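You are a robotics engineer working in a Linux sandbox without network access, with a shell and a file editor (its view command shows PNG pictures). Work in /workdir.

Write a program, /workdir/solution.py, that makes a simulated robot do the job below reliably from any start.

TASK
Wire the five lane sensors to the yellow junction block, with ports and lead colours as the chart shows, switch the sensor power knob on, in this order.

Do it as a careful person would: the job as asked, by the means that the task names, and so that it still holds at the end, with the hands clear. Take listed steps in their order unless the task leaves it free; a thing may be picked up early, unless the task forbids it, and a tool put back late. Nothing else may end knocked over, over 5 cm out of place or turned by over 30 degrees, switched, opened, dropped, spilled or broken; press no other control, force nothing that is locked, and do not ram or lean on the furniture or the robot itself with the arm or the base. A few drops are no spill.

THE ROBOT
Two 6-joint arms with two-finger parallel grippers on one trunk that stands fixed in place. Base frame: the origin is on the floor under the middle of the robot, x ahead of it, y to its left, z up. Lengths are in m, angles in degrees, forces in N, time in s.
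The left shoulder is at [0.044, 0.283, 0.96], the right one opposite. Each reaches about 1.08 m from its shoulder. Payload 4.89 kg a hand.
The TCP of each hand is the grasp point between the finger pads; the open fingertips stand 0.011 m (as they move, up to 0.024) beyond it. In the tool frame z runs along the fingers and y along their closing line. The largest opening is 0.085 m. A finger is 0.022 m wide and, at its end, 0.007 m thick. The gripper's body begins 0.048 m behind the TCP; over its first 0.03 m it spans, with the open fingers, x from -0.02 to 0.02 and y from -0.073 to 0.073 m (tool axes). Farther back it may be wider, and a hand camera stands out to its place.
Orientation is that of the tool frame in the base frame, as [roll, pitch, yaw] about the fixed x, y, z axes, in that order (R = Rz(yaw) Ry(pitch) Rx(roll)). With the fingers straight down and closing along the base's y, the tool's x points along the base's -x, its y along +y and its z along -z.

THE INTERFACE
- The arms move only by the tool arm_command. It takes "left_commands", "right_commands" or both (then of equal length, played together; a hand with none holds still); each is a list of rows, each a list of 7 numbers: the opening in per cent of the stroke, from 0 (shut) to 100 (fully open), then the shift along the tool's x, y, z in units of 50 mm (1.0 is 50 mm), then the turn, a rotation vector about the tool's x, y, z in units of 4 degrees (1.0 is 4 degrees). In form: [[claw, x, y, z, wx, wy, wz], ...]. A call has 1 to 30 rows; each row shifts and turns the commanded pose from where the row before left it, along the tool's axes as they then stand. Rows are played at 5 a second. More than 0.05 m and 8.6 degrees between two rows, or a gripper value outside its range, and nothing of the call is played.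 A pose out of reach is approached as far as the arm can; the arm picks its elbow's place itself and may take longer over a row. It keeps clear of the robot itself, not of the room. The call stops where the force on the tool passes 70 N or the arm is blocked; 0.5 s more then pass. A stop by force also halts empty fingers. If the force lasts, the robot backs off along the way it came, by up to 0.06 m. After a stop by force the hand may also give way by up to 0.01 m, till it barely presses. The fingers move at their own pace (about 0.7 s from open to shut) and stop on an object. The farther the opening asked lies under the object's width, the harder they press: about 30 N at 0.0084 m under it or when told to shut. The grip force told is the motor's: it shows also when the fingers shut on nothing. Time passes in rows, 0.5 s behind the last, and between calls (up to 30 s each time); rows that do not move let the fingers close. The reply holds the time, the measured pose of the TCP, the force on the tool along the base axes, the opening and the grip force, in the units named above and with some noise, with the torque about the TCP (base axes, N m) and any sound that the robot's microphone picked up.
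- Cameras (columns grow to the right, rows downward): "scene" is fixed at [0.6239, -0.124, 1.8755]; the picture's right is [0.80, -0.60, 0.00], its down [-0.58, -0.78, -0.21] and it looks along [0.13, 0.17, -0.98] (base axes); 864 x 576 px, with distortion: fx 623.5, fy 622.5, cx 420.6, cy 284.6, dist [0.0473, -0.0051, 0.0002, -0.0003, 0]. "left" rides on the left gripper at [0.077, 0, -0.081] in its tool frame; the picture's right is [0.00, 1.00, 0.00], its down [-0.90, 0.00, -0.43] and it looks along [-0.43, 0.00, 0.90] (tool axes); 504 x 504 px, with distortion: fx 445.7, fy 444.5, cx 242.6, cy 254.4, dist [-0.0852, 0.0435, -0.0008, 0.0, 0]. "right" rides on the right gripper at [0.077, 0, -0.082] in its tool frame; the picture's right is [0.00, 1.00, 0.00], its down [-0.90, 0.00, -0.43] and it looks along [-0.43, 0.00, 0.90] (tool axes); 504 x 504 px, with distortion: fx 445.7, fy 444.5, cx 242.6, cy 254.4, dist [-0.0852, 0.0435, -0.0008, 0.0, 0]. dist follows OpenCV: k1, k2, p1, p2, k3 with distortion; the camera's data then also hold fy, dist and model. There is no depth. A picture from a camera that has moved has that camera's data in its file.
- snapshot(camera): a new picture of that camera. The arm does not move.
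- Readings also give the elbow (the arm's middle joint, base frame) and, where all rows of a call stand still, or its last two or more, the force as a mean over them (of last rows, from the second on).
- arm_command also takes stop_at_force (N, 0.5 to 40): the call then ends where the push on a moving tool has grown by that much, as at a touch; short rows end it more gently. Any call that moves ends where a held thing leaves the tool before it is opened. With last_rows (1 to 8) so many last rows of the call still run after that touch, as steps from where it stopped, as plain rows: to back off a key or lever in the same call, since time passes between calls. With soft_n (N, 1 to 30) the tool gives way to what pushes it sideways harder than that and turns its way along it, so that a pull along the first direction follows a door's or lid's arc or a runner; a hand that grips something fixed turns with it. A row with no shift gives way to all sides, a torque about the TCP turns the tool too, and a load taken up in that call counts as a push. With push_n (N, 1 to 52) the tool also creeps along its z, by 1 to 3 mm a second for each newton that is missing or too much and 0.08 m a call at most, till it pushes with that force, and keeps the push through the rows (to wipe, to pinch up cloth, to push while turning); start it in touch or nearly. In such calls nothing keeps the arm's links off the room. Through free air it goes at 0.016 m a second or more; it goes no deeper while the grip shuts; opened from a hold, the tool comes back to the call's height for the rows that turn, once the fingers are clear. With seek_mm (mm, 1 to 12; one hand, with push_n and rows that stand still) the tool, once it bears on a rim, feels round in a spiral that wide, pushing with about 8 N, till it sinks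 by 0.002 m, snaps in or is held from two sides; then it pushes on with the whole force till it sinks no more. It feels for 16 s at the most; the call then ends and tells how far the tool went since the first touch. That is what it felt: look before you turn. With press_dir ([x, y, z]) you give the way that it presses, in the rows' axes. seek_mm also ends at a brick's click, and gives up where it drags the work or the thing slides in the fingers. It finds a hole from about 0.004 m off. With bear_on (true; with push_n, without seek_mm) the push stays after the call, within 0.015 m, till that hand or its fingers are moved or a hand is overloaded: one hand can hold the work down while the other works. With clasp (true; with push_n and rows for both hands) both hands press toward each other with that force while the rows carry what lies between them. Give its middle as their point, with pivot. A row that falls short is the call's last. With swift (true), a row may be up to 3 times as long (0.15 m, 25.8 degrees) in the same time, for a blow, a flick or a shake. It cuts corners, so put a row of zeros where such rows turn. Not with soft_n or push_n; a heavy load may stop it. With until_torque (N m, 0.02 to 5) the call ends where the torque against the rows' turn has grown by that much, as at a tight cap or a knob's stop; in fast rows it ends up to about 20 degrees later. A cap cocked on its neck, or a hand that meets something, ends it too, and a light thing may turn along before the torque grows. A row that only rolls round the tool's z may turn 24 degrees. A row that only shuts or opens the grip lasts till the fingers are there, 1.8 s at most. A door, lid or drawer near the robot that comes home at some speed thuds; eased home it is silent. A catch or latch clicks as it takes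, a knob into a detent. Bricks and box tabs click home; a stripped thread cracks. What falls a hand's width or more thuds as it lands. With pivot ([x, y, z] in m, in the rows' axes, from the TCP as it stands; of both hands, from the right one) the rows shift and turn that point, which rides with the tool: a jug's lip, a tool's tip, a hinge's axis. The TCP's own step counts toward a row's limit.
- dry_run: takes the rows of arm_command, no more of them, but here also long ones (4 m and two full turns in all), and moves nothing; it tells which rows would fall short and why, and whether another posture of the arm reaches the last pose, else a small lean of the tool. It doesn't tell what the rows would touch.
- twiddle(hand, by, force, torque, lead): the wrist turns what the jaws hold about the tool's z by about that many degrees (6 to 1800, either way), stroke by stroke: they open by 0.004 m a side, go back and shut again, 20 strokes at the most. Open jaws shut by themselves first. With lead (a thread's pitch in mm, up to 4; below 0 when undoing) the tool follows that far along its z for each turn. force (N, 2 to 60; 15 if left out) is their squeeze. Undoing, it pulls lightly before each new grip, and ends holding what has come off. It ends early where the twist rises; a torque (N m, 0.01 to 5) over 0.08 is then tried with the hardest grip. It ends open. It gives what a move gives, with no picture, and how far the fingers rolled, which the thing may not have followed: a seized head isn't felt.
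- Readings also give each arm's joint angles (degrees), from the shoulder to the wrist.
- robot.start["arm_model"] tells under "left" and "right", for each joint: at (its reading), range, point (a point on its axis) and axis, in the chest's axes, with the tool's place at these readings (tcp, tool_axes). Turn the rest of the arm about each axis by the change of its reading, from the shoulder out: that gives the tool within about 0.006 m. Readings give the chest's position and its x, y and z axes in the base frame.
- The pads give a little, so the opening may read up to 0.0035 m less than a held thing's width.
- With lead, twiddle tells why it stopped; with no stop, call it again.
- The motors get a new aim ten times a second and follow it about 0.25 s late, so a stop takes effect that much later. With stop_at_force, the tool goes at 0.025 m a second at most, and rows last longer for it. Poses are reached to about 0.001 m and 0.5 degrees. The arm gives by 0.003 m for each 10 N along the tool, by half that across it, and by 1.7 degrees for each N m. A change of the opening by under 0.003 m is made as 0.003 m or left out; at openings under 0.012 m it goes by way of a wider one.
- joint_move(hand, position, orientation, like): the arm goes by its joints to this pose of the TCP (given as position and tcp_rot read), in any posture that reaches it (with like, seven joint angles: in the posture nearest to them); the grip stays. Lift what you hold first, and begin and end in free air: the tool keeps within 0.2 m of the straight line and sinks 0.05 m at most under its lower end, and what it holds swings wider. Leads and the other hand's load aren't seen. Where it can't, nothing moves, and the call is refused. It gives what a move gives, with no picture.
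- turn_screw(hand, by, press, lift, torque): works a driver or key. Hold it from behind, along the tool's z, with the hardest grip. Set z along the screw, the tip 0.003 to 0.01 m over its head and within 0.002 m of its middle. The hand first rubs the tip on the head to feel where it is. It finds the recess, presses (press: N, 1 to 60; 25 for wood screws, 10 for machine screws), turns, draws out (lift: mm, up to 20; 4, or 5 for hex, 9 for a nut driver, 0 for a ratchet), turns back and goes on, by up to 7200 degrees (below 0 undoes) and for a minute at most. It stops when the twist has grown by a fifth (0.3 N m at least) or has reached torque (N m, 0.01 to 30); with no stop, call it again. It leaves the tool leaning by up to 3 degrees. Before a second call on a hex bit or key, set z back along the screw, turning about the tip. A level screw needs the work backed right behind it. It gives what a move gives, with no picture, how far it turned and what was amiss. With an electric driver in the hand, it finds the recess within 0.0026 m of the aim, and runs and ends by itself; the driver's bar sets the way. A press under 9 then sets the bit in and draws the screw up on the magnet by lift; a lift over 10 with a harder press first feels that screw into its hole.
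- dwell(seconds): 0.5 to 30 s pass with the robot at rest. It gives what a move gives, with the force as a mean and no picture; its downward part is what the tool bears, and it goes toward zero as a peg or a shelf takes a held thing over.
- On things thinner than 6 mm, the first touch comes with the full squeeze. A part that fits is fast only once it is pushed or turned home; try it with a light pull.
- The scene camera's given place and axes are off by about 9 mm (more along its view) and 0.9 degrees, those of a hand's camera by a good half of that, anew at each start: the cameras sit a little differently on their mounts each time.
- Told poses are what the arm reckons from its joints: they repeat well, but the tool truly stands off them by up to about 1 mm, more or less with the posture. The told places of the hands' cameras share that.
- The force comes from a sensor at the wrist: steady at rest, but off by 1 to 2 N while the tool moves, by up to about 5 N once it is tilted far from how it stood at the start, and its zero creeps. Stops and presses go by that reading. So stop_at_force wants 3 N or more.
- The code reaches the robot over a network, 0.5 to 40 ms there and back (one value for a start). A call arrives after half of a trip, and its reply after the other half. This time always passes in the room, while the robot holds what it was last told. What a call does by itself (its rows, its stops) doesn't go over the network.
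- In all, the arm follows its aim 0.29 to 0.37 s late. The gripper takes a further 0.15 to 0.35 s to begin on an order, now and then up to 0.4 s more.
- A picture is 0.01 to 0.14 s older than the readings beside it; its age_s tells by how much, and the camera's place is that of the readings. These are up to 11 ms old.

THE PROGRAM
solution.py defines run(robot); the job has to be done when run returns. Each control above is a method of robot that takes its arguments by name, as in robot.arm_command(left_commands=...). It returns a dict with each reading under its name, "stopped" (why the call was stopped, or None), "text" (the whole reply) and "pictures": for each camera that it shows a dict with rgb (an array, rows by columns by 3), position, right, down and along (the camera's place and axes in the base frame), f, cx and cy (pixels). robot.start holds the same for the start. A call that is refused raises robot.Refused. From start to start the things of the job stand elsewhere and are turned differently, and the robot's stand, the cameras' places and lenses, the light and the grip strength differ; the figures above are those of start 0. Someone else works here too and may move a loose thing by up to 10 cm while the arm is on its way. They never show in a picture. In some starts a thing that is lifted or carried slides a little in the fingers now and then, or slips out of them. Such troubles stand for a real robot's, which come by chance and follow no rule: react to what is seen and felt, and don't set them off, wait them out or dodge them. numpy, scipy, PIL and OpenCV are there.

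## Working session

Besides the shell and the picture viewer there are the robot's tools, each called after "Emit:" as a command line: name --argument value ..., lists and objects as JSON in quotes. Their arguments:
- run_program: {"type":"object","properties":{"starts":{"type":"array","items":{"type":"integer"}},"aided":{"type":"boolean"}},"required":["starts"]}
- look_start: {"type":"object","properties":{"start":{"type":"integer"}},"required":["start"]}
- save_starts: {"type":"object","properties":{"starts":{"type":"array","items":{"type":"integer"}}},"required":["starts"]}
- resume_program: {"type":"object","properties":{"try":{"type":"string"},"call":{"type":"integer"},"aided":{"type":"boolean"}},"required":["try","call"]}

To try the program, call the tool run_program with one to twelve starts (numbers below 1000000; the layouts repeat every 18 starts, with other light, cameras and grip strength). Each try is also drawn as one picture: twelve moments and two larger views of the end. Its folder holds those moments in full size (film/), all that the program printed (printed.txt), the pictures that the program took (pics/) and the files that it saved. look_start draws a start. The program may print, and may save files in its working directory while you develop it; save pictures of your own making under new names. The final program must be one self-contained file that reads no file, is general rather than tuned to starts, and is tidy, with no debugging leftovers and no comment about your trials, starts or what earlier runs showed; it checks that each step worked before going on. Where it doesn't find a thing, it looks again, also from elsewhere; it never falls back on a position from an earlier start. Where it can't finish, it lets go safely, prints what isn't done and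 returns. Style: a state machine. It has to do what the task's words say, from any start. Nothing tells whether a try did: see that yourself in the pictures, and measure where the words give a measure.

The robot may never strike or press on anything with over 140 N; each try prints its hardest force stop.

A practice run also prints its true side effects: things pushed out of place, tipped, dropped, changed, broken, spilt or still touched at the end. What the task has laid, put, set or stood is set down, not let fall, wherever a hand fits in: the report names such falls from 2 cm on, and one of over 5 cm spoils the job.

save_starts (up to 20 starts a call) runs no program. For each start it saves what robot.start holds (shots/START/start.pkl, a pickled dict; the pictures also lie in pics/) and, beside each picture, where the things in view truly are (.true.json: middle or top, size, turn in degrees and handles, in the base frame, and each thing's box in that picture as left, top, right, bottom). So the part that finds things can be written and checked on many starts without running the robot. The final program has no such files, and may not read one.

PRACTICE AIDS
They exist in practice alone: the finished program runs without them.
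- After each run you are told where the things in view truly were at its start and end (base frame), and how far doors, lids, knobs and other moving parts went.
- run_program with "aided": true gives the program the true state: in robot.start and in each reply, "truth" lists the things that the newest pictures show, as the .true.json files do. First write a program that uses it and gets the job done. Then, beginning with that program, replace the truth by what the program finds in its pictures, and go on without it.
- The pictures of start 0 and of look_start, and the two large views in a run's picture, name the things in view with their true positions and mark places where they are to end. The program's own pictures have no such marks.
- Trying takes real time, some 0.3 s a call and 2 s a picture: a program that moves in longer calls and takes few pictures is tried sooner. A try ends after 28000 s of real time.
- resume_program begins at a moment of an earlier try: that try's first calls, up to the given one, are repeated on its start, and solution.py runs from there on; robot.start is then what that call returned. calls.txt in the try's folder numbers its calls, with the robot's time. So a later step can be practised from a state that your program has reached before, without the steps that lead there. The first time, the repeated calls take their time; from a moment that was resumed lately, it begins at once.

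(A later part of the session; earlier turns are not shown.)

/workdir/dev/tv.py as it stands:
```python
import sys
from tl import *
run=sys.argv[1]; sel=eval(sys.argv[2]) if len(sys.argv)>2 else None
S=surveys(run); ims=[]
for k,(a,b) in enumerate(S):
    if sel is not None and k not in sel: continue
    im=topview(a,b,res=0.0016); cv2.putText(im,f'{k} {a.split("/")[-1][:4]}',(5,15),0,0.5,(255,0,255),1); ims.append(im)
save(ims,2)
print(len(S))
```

View /workdir/dev/o.png

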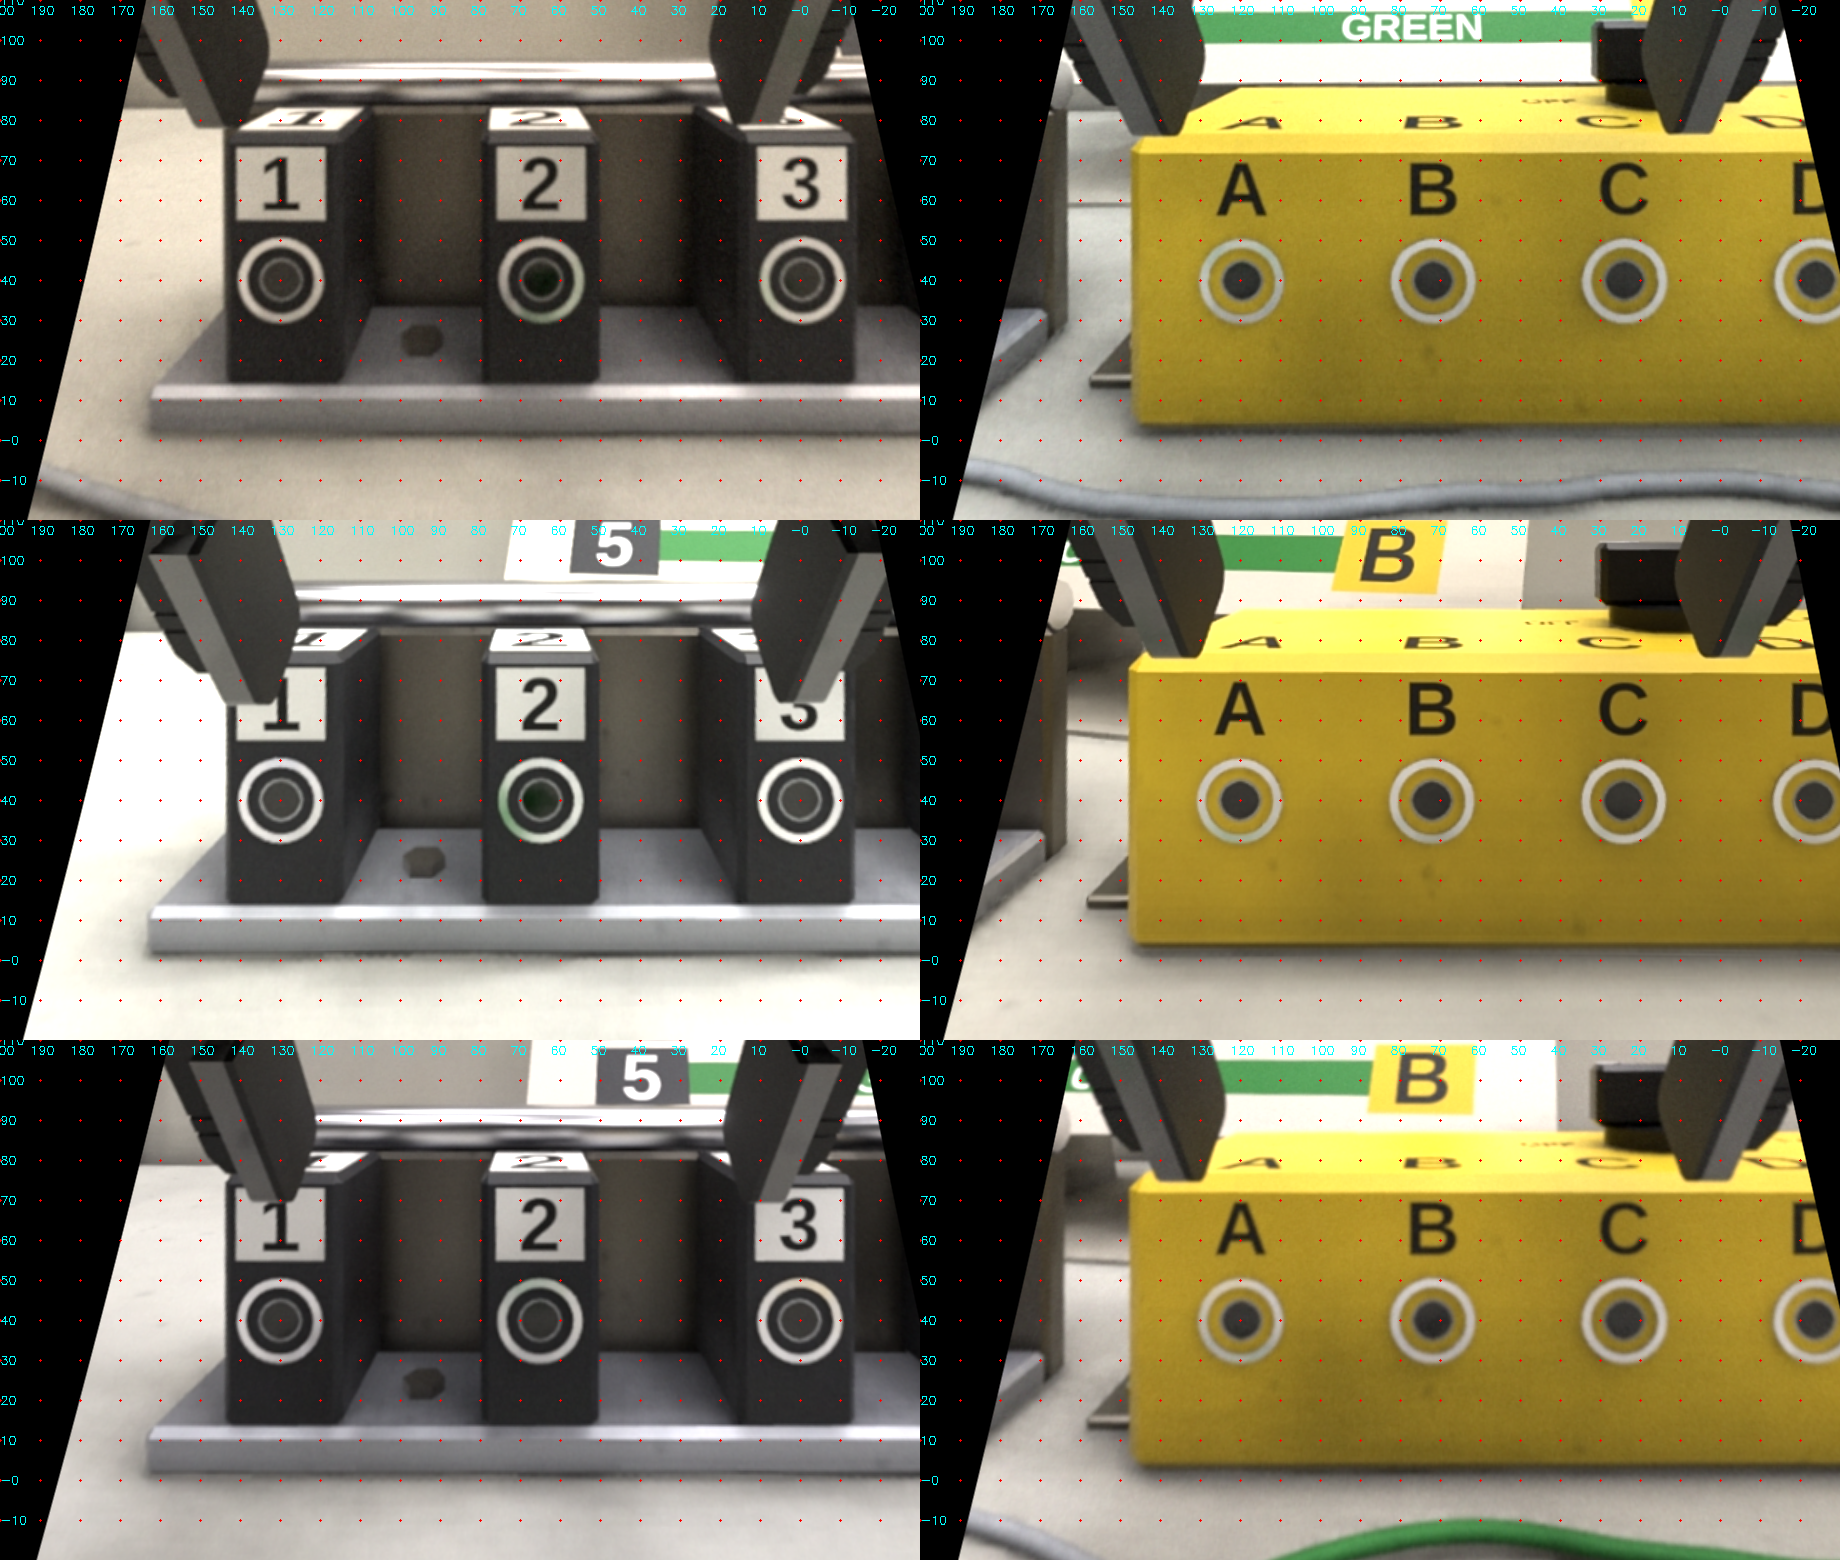

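```bash
cd /workdir && awk '/EXAMINE blue 4/,0' runs/014_start43/log.txt | grep -v "option\|spills" | awk '/== EXAMINE/{p=($0~/blue 4/)} p' | cut -c1-230 | head -130
```

```text
278 == EXAMINE blue 4 h0 call 133
284     pic p042_examine_left
284   above <blue [707.5 370.7 747.2] y86 p0 s0.91> err [ 0.5 -1.3 -0.8]
284   pinch plan 4 105.2 ([708.  370.6 743.6] y86 l0 r-8) along -17.5 depth 3.6 y 0.0 lean 0 crowd 103
288     pic p043_examine_left
288   raised <blue [707.9 370.8 747.3] y86 p-0 s0.90> err [ 0.9 -1.2 -0.7]
288   pinch plan 4 0.4 ([707.9 371.5 742.3] y86 l8 r0) along -16.8 depth 4.9 y -0.0 lean 8 crowd 0
288 == PINCH blue 4 h0 call 137
291     pic p044_pinch_left
291   raised <blue [707.8 370.8 747.2] y86 p-0 s0.91> err [ 0.8 -1.2 -0.8]
291   pinch plan 4 0.4 ([707.9 371.5 742.3] y86 l8 r0) along -16.8 depth 4.9 y 0.0 lean 8 crowd 0
297     ! left   ([708.  371.4 745.4] y87 l8 r0) F [-1.0, -1.6, 1.6] gap 0.0213 None stopped in row 3 (left hand): the force on the tool changed by as much as was asked; the commanded pose now li
297     go failed left ([708.  371.4 745.4] y87 l8 r0) -> ([707.9 371.5 742.3] y86 l8 r0) {'step': 0.003, 'guard': 4.0}
297   descend False [ 0.1 -0.1  3.1] [-1.0, -1.6, 1.6]
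300 == SURVEY  call 144
305     pic p045_survey_left
305     pic p046_survey_right
305   loose depth 0.298 ['1:red [726 490] y90 s0.85', '2:yel [640 273] y92 s0.86', 'E:yel [ 674 -399] y-88 s0.86', '4:blu [707 365] y86 s0.85', 'F:blu [ 759 -299] y-72 s0.84', '3:gre [790 359] y105 s0.79']  []
305 == CHOOSE  call 147
489 == EXAMINE blue 4 h2 call 236
494     pic p071_examine_left
494   above <blue [694.6 363.8 747.2] y89 p0 s0.91> err [ 0.6 -1.2 -0.8]
494   pinch plan 4 98.2 ([695.1 363.8 743.6] y89 l0 r-8) along -17.5 depth 3.6 y 0.0 lean 0 crowd 96
498     pic p072_examine_left
502     pic p073_examine_left
502   raised <blue [694.6 363.8 747.3] y89 p-0 s0.90> err [ 0.6 -1.2 -0.7]
502   pinch plan 4 0.4 ([694.6 364.5 742.3] y89 l8 r0) along -16.8 depth 4.9 y -0.0 lean 8 crowd 0
502 == PINCH blue 4 h2 call 242
506     pic p074_pinch_left
506   raised <blue [694.6 363.9 747.3] y89 p-0 s0.90> err [ 0.6 -1.1 -0.7]
506   pinch plan 4 0.4 ([694.6 364.5 742.3] y89 l8 r0) along -16.8 depth 4.9 y -0.0 lean 8 crowd 0
511     ! left   ([694.9 364.3 745.6] y89 l8 r-0) F [-0.9, -1.5, 1.2] gap 0.0213 None stopped in row 3 (left hand): the force on the tool changed by as much as was asked; the commanded pose now li
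511     go failed left ([694.9 364.3 745.6] y89 l8 r-0) -> ([694.6 364.5 742.3] y89 l8 r0) {'step': 0.003, 'guard': 4.0}
511   descend False [ 0.3 -0.2  3.3] [-0.9, -1.5, 1.2]
514 == SURVEY  call 249
519     pic p075_survey_left
519     pic p076_survey_right
519   loose depth 0.298 ['1:red [742 528] y77 s0.86', '4:blu [694 359] y89 s0.85']  []
519 == CHOOSE  call 252
565 == EXAMINE blue 4 h4 call 274
570     pic p083_examine_left
570   above <blue [628.1 351.5 747.2] y103 p0 s0.90> err [ 0.1 -1.5 -0.8]
570   pinch plan 4 0.0 ([628.6 349.3 742.2] y103 l8 r0) along -19.8 depth 4.9 y -0.0 lean 8 crowd 0
570 == DRAW_CLEAR blue 4 h5 call 276
570   shoulder plan 0.1 ([627.8 352.7 748.7] y13 l0 r0)
580   descend True [-0.2  0.1  1.2] [-1.1, -0.6, 3.1]
583     grip 0.0235 gap 0.032 f 35.1 [-1.1, -0.3, 5.7]
583   clearing ([627.6 352.7 751. ] y12 l-0 r0) -> ([647.6 412.7 751. ] y12 l-0 r0)
588     ! left   ([644.  400.6 767.1] y13 l-0 r-0) F [0.1, -3.9, 0.4] gap 0.032 None stopped in row 17 (left hand): the force on the tool changed by as much as was asked; the commanded pose now l
588     go failed left ([644.  400.6 767.1] y13 l-0 r-0) -> ([647.6 412.7 753. ] y12 l-0 r0) {'step': 0.005, 'guard': 5.0}
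591 == SURVEY  call 284
594     pic p084_survey_left
594     pic p085_survey_right
594   loose depth 0.298 ['4:blu [651 373] y105 s0.85']  []
594 == CHOOSE  call 287
594 == EXAMINE blue 4 h5 call 287
600     pic p086_examine_left
600   above <blue [650.1 378.2 747.2] y104 p0 s0.90> err [ 1.1 -0.8 -0.8]
600   pinch plan 4 0.0 ([650.7 376.  742.2] y104 l8 r0) along -19.8 depth 4.9 y -0.0 lean 8 crowd 0
600 == DRAW_CLEAR blue 4 h6 call 289
600   shoulder plan 0.2 ([649.8 379.4 748.7] y14 l0 r0)
610     ! left   ([650.  379.8 749.8] y14 l0 r0) F [-1.1, -0.1, 1.0] gap 0.0411 None stopped in row 3 (left hand): the force on the tool changed by as much as was asked; the commanded pose now li
610     go failed left ([650.  379.8 749.8] y14 l0 r0) -> ([649.8 379.4 748.7] y14 l0 r0) {'step': 0.003, 'guard': 4.0}
610   descend True [0.3 0.3 1.1] [-1.1, -0.1, 1.0]
614     grip 0.0235 gap 0.032 f 35.5 [-1.2, 0.3, 3.1]
614   clearing ([649.9 379.5 751.1] y14 l-0 r0) -> ([669.9 419.5 751.1] y14 l-0 r0)
617     ! left   ([661.7 403.6 768.4] y14 l-0 r-0) F [-0.1, -3.0, -0.5] gap 0.032 None stopped in row 12 (left hand): the force on the tool changed by as much as was asked; the commanded pose now l
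617     go failed left ([661.7 403.6 768.4] y14 l-0 r-0) -> ([669.9 419.5 753.1] y14 l-0 r0) {'step': 0.005, 'guard': 5.0}
621 == SURVEY  call 297
624     pic p087_survey_left
624     pic p088_survey_right
624   loose depth 0.298 ['4:blu [669 379] y102 s0.85']  []
624 == CHOOSE  call 300
624 == EXAMINE blue 4 h6 call 300
629     pic p089_examine_left
629   above <blue [667.8 384.  747.2] y102 p0 s0.90> err [ 0.8 -1.  -0.8]
629   pinch plan 4 0.0 ([668.3 381.7 742.2] y102 l8 r0) along -19.8 depth 4.9 y -0.0 lean 8 crowd 0
629 == DRAW_CLEAR blue 4 h7 call 302
629   shoulder plan 0.1 ([667.6 385.2 748.7] y12 l0 r0)
639     ! left   ([668.7 385.3 750.1] y12 l0 r-0) F [-0.6, -0.4, 0.9] gap 0.0408 None stopped in row 3 (left hand): the force on the tool changed by as much as was asked; the commanded pose now li
639     go failed left ([668.7 385.3 750.1] y12 l0 r-0) -> ([667.6 385.2 748.7] y12 l0 r0) {'step': 0.003, 'guard': 4.0}
639   descend False [1.2 0.1 1.4] [-0.6, -0.4, 0.9]
642     grip 0.0235 gap 0.032 f 35.5 [0.3, 0.4, 3.4]
642   clearing ([668.1 385.  751.1] y12 l-0 r0) -> ([668.1 425.  751.1] y12 l-0 r0)
646     ! left   ([667.9 407.3 768.3] y12 l0 r-0) F [0.0, -3.3, -0.7] gap 0.032 None stopped in row 12 (left hand): the force on the tool changed by as much as was asked; the commanded pose now l
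646     go failed left ([667.9 407.3 768.3] y12 l0 r-0) -> ([668.1 425.  753.1] y12 l-0 r0) {'step': 0.005, 'guard': 5.0}
650 == SURVEY  call 310
653     pic p090_survey_left
653     pic p091_survey_right
653   loose depth 0.298 ['4:blu [674 382] y102 s0.85']  []
653 == CHOOSE  call 313
653 == EXAMINE blue 4 h7 call 313
658     pic p092_examine_left
658   above <blue [672.6 387.1 747.2] y101 p0 s0.90> err [ 0.6 -0.9 -0.8]
658   pinch plan 4 0.0 ([673.1 384.9 742.2] y101 l8 r0) along -19.8 depth 4.9 y 0.0 lean 8 crowd 0
658 == DRAW_CLEAR blue 4 h8 call 315
658   shoulder plan 0.1 ([672.4 388.3 748.7] y11 l0 r0)
667   descend True [ 0.1 -0.2  1. ] [-0.9, -0.2, 2.9]
671     grip 0.0235 gap 0.032 f 35.8 [-1.2, -0.6, 5.7]
671   clearing ([672.7 388.4 751. ] y11 l0 r0) -> ([672.7 428.4 751. ] y11 l0 r0)
673     ! left   ([672.2 397.9 767.8] y11 l0 r0) F [-0.4, -0.4, 0.0] gap 0.0237 None stopped in row 7 (left hand): the held thing left the tool; the commanded pose is now the measured one
673     go failed left ([672.2 397.9 767.8] y11 l0 r0) -> ([672.7 428.4 753. ] y11 l0 r0) {'step': 0.005, 'guard': 5.0}
677 == SURVEY  call 323
680     pic p093_survey_left
680     pic p094_survey_right
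680   loose depth 0.298 ['4:blu [674 381] y102 s0.85']  []
680 == CHOOSE  call 326
680 == EXAMINE blue 4 h8 call 326
686     pic p095_examine_left
686   above <blue [673.3 385.7 747.2] y102 p0 s0.90> err [ 0.3 -1.3 -0.8]
686   pinch plan 4 0.0 ([673.8 383.4 742.2] y102 l8 r0) along -19.8 depth 4.9 y -0.0 lean 8 crowd 0
686 == DRAW_CLEAR blue 4 h9 call 328
686   shoulder plan 0.1 ([673.1 386.9 748.7] y12 l0 r0)
695   descend True [0.7 0.  1.2] [-0.5, 0.1, 2.5]
699     grip 0.0235 gap 0.032 f 35.4 [-1.1, -0.6, 5.4]
699   clearing ([673.7 386.8 751.1] y12 l0 r0) -> ([673.7 426.8 751.1] y12 l0 r0)
702     ! left   ([674.3 409.8 767.1] y12 l0 r0) F [0.3, -3.2, -0.6] gap 0.032 None stopped in row 12 (left hand): the force on the tool changed by as much as was asked; the commanded pose now l
702     go failed left ([674.3 409.8 767.1] y12 l0 r0) -> ([673.7 426.8 753.1] y12 l0 r0) {'step': 0.005, 'guard': 5.0}
706 == SURVEY  call 336
709     pic p096_survey_left
709     pic p097_survey_right
709   loose depth 0.298 ['4:blu [678 386] y102 s0.85']  []
709 == CHOOSE  call 339
709 == EXAMINE blue 4 h9 call 339
714     pic p098_examine_left
714   above <blue [677.5 390.5 747.2] y101 p0 s0.90> err [ 0.5 -0.5 -0.8]
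714   pinch plan 4 0.0 ([677.9 388.3 742.2] y101 l8 r0) along -19.8 depth 4.9 y -0.0 lean 8 crowd 0
714 == DRAW_CLEAR blue 4 h10 call 341
714   shoulder plan 0.1 ([677.2 391.8 748.7] y11 l0 r0)
724   descend True [-0.6  0.2  1. ] [-0.8, -1.1, 1.7]
```

```bash
cd /workdir/ && PYTHONPATH=dev:$PYTHONPATH python dev/tv.py 014_start43 '[0,1,2,3,4,5,6,8,9,10,11,12,13,14,17,18]'
```

```text
19
```

View /workdir/dev/o.png

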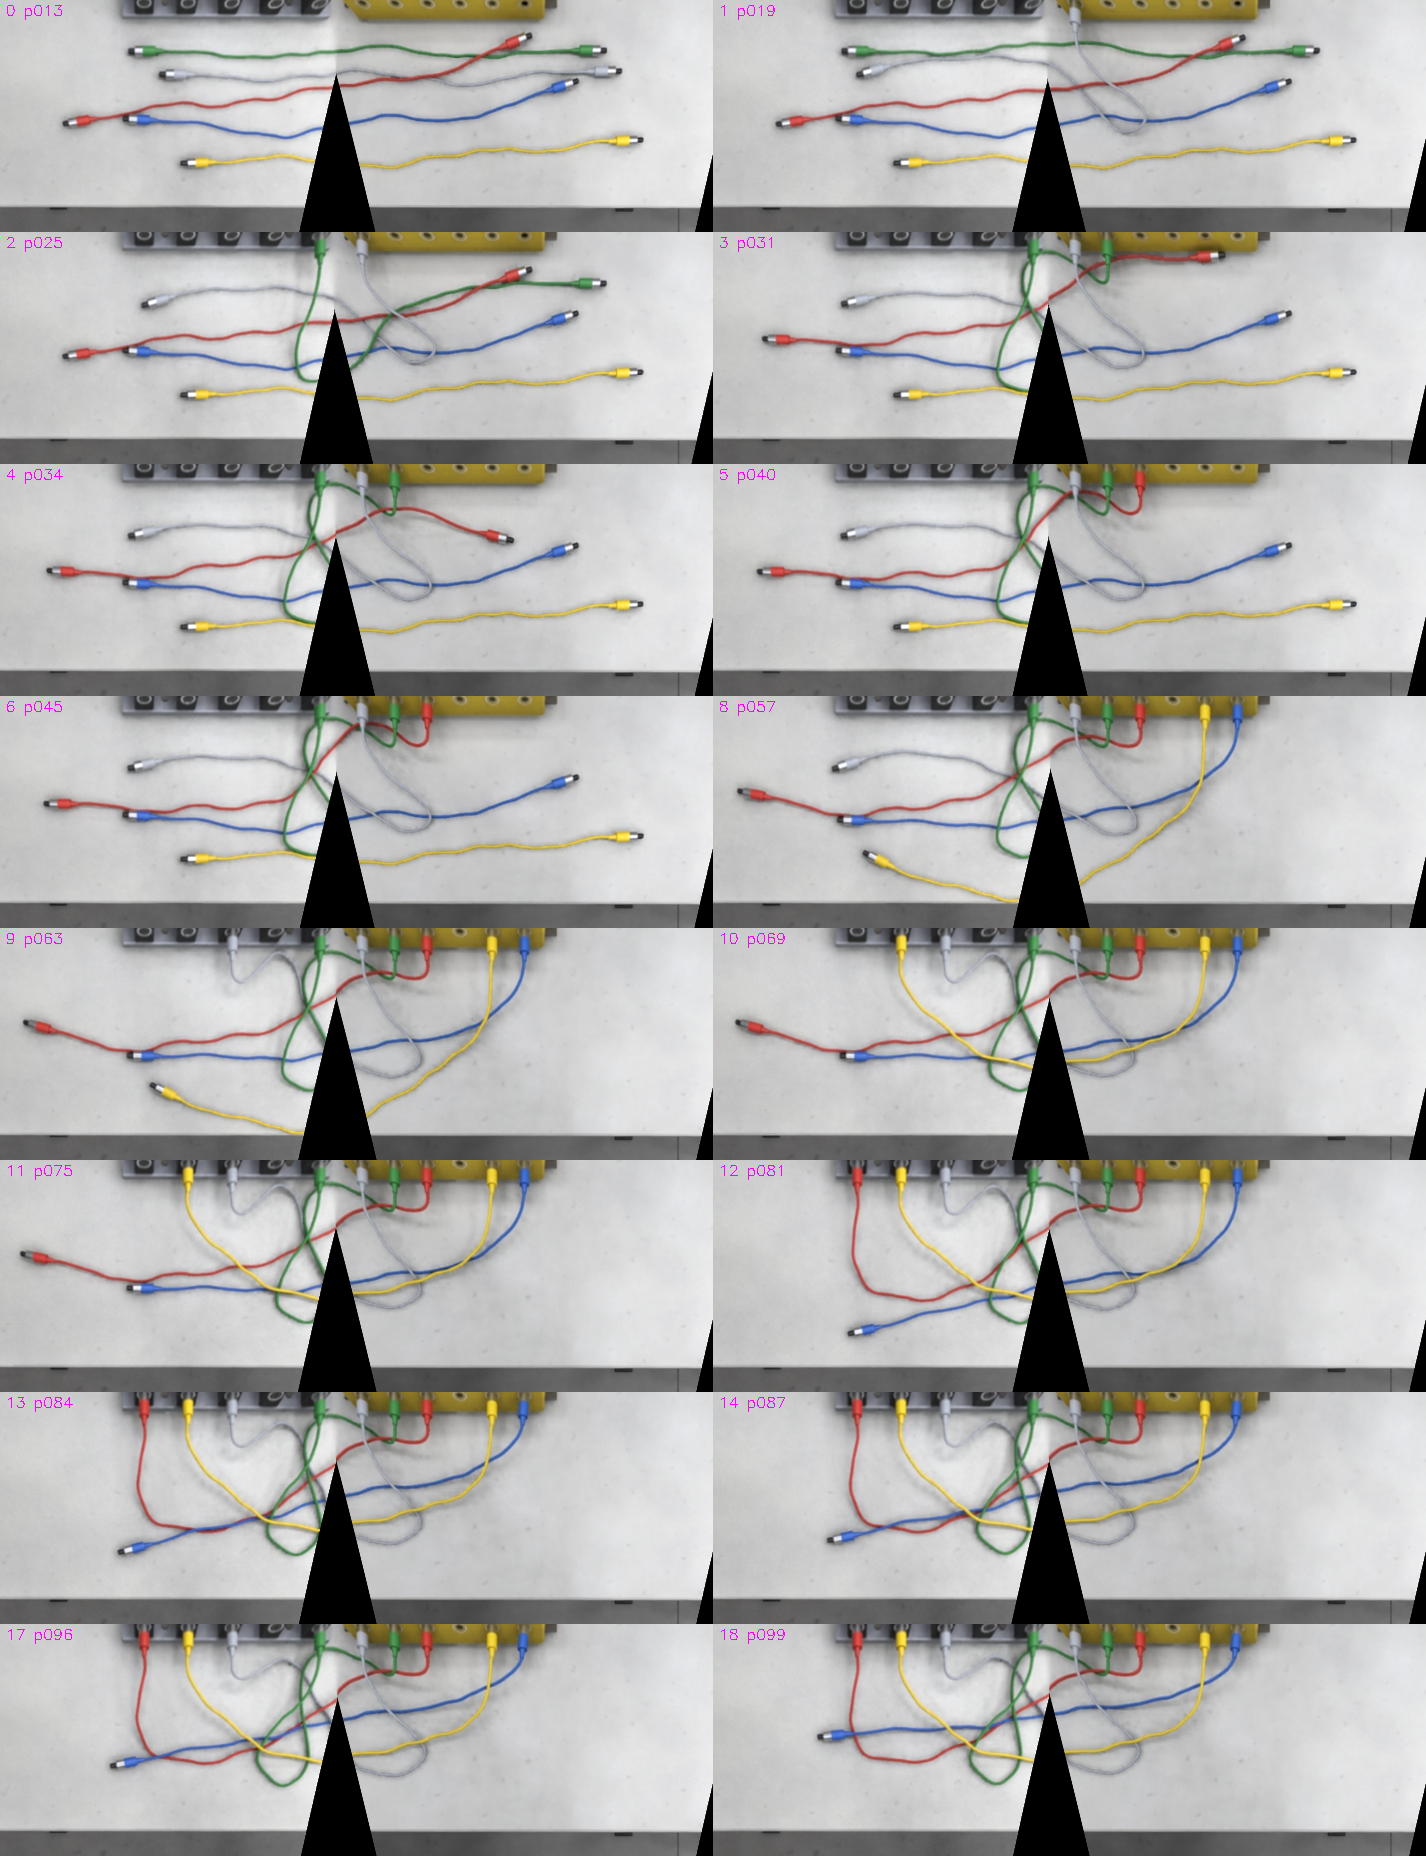

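```bash
cd /workdir && awk '/EXAMINE blue F/,0' runs/014_start45/log.txt | grep -v "option\|spills" | cut -c1-200 | head -100
```

```text
534 == EXAMINE blue F h0 call 242
538     pic p069_examine_right
538   above <blue [ 773.9 -259.4  747.4] y-42 p0 s0.82> err [-1.1 -0.4 -0.6]
538   pinch plan F 107.3 ([ 774.3 -258.9  745.1] y-42 l0 r14) along -17.5 depth 2.4 y -0.0 lean 0 crowd 104
542     pic p070_examine_right
542   raised <blue [ 773.9 -259.5  747.4] y-42 p-0 s0.81> err [-1.1 -0.5 -0.6]
542   pinch plan F 16.5 ([ 772.  -258.2  745.1] y-42 l16 r-8) along -19.8 depth 2.2 y 0.0 lean 16 crowd 14
542 == DRAW_CLEAR blue F h1 call 246
542   shoulder plan 16.9 ([ 774.7 -260.5  748.9] y48 l6 r0)
551   descend True [-0.3 -0.3 -0.1] [-0.4, 0.7, 0.6]
555     grip 0.0235 gap 0.0319 f 26.2 [-0.1, 0.3, 2.2]
555   clearing ([ 774.5 -260.5  750. ] y48 l6 r-0) -> ([ 734.5 -300.5  750. ] y48 l6 r-0)
557     ! right   ([ 762.5 -273.7  768.2] y48 l6 r-0) F [-0.5, -0.2, 0.2] gap 0.0211 None stopped in row 8 (right hand): the held thing left the tool; the commanded pose is now the measured one
557     go failed right ([ 762.5 -273.7  768.2] y48 l6 r-0) -> ([ 734.5 -300.5  752.1] y48 l6 r-0) {'step': 0.005, 'guard': 5.0}
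561 == SURVEY  call 254
564     pic p071_survey_left
564     pic p072_survey_right
564   loose depth 0.298 [] MISSING ['F']
564 == SEARCH  call 257
567     pic p073_search_right
567   loose depth 0.298 ['F:blu [ 766 -257] y-39 s0.74']  []
571 == CHOOSE  call 260
571 == EXAMINE blue F h1 call 260
576     pic p074_examine_right
576   above <blue [ 769.8 -260.1  747.4] y-39 p0 s0.81> err [-1.2 -0.1 -0.6]
576   pinch plan F 116.3 ([ 770.1 -259.6  745.1] y-39 l0 r14) along -17.5 depth 2.4 y -0.0 lean 0 crowd 113
579     pic p075_examine_right
579   raised <blue [ 769.7 -260.1  747.4] y-39 p-0 s0.80> err [-1.3 -0.1 -0.6]
579   pinch plan F 21.1 ([ 763.9 -255.4  742.4] y-39 l-0 r0) along -25.0 depth 5.0 y -0.0 lean 0 crowd 20
579 == DRAW_CLEAR blue F h2 call 264
579   shoulder plan 25.0 ([ 770.5 -261.2  748.9] y51 l12 r0)
589   descend True [-0.3 -0.6 -0.5] [0.0, -0.4, 0.2]
593     grip 0.0235 gap 0.0319 f 26.3 [-1.2, -0.7, 2.7]
593   clearing ([ 769.9 -261.6  749.5] y51 l12 r0) -> ([ 749.9 -301.6  749.5] y51 l12 r0)
596     ! right   ([ 760.6 -280.1  767.2] y51 l12 r0) F [0.0, 0.2, -0.4] gap 0.0316 None stopped in row 11 (right hand): the force on the tool changed by as much as was asked; the commanded pose now 
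596     go failed right ([ 760.6 -280.1  767.2] y51 l12 r0) -> ([ 749.9 -301.6  751.5] y51 l12 r0) {'step': 0.005, 'guard': 5.0}
600 == SURVEY  call 272
603     pic p076_survey_left
603     pic p077_survey_right
603   loose depth 0.298 ['F:blu [ 762 -267] y-44 s0.49']  []
603 == CHOOSE  call 275
603 == EXAMINE blue F h2 call 275
607     pic p078_examine_right
607   above <blue [ 765.7 -270.6  747.4] y-43 p0 s0.78> err [-1.3 -0.6 -0.6]
607   pinch plan F 139.3 ([ 766.1 -270.2  745.1] y-43 l0 r14) along -17.5 depth 2.4 y -0.0 lean 0 crowd 136
611     pic p079_examine_right
611   raised <blue [ 765.7 -270.7  747.4] y-43 p-0 s0.79> err [-1.3 -0.7 -0.6]
611   pinch plan F 38.4 ([ 761.2 -266.4  745.4] y-43 l32 r0) along -23.7 depth 1.7 y 0.0 lean 32 crowd 35
611 == DRAW_CLEAR blue F h3 call 279
611   shoulder plan 38.0 ([ 764.4 -274.   747.2] y47 l30 r0)
621   descend True [0.2 0.6 0.5] [-0.5, -0.8, -0.2]
622     ! right   ([ 764.2 -273.4  748.1] y47 l30 r0) F [-1.3, -0.5, 1.6] gap 0.022 None stopped in row 3 (right hand): the held thing left the tool; the commanded pose is now the measured one
624     grip 0.0235 gap 0.0236 f 0.3 [-0.6, 0.3, 0.0]
624   clearing ([ 764.  -273.5  748.2] y47 l30 r0) -> ([ 724.  -313.5  748.2] y47 l30 r0)
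628 == SURVEY  call 286
631     pic p080_survey_left
631     pic p081_survey_right
631   loose depth 0.298 ['F:blu [ 762 -257] y-39 s0.48']  []
631 == CHOOSE  call 289
631 == EXAMINE blue F h3 call 289
636     pic p082_examine_right
636   above <blue [ 771.  -264.8  747.4] y-38 p0 s0.83> err [-1.  -0.8 -0.6]
636   pinch plan F 116.0 ([ 769.2 -263.3  742.5] y-38 l8 r0) along -19.8 depth 4.9 y -0.0 lean 8 crowd 116
640     pic p083_examine_right
640   raised <blue [ 770.6 -264.7  747.4] y-39 p-0 s0.81> err [-1.4 -0.7 -0.6]
640   pinch plan F 22.8 ([ 765.6 -260.7  743.9] y-39 l16 r0) along -24.0 depth 3.3 y -0.0 lean 16 crowd 21
640 == DRAW_CLEAR blue F h4 call 293
640   shoulder plan 18.9 ([ 771.5 -265.6  748.9] y51 l6 r0)
649   descend True [ 0.  -0.5  0.2] [0.1, -0.8, 0.2]
653     grip 0.0235 gap 0.0319 f 25.9 [-0.1, -0.7, 3.7]
653   clearing ([ 771.4 -265.5  750.3] y51 l6 r-0) -> ([ 731.4 -305.5  750.3] y51 l6 r-0)
656     ! right   ([ 748.6 -289.   767.9] y51 l6 r-0) F [0.3, -0.2, -0.7] gap 0.0211 None stopped in row 11 (right hand): the held thing left the tool; the commanded pose is now the measured one
656     go failed right ([ 748.6 -289.   767.9] y51 l6 r-0) -> ([ 731.4 -305.5  752.4] y51 l6 r-0) {'step': 0.005, 'guard': 5.0}
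659 == SURVEY  call 301
663     pic p084_survey_left
663     pic p085_survey_right
663   loose depth 0.298 [] MISSING ['F']
663 == SEARCH  call 304
666     pic p086_search_right
666   loose depth 0.298 ['F:blu [ 761 -261] y-39 s0.75']  []
670 == CHOOSE  call 307
670 == EXAMINE blue F h4 call 307
674     pic p087_examine_right
674   above <blue [ 764.5 -264.1  747.4] y-39 p0 s0.82> err [-0.5 -0.1 -0.6]
674   pinch plan F 108.4 ([ 758.3 -259.8  743.9] y-39 l0 r-8) along -25.0 depth 3.6 y -0.0 lean 0 crowd 106
677     pic p088_examine_right
677   raised <blue [ 764.4 -264.3  747.4] y-39 p-0 s0.80> err [-0.6 -0.3 -0.6]
677   pinch plan F 17.4 ([ 758.3 -259.9  743.8] y-39 l-0 r-8) along -25.0 depth 3.6 y 0.0 lean -0 crowd 15
677 == DRAW_CLEAR blue F h5 call 311
677   shoulder plan 26.4 ([ 763.4 -267.5  748.6] y51 l6 r0)
687   descend True [-0.1  0.2  0.6] [-1.2, -0.9, 0.2]
690     grip 0.0235 gap 0.0319 f 26.3 [1.2, -0.7, 2.2]
690   clearing ([ 763.6 -267.   749.8] y51 l6 r0) -> ([ 743.6 -307.   749.8] y51 l6 r0)
694     ! right   ([ 754.7 -284.9  768.5] y51 l6 r0) F [0.4, 2.3, 0.1] gap 0.0316 None stopped in row 11 (right hand): the force on the tool changed by as much as was asked; the commanded pose now 
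694     go failed right ([ 754.7 -284.9  768.5] y51 l6 r0) -> ([ 743.6 -307.   751.9] y51 l6 r0) {'step': 0.005, 'guard': 5.0}
697 == SURVEY  call 319
700     pic p089_survey_left
700     pic p090_survey_right
700   loose depth 0.298 ['F:blu [ 759 -267] y-43 s0.50']  []
700 == CHOOSE  call 322
```

```bash
cd /workdir/ && PYTHONPATH=dev:$PYTHONPATH python dev/tv.py 014_start45 '[0,1,2,3,4,5,6,7,8,9,10,11,12,13,17,18]'
```

```text
19
```

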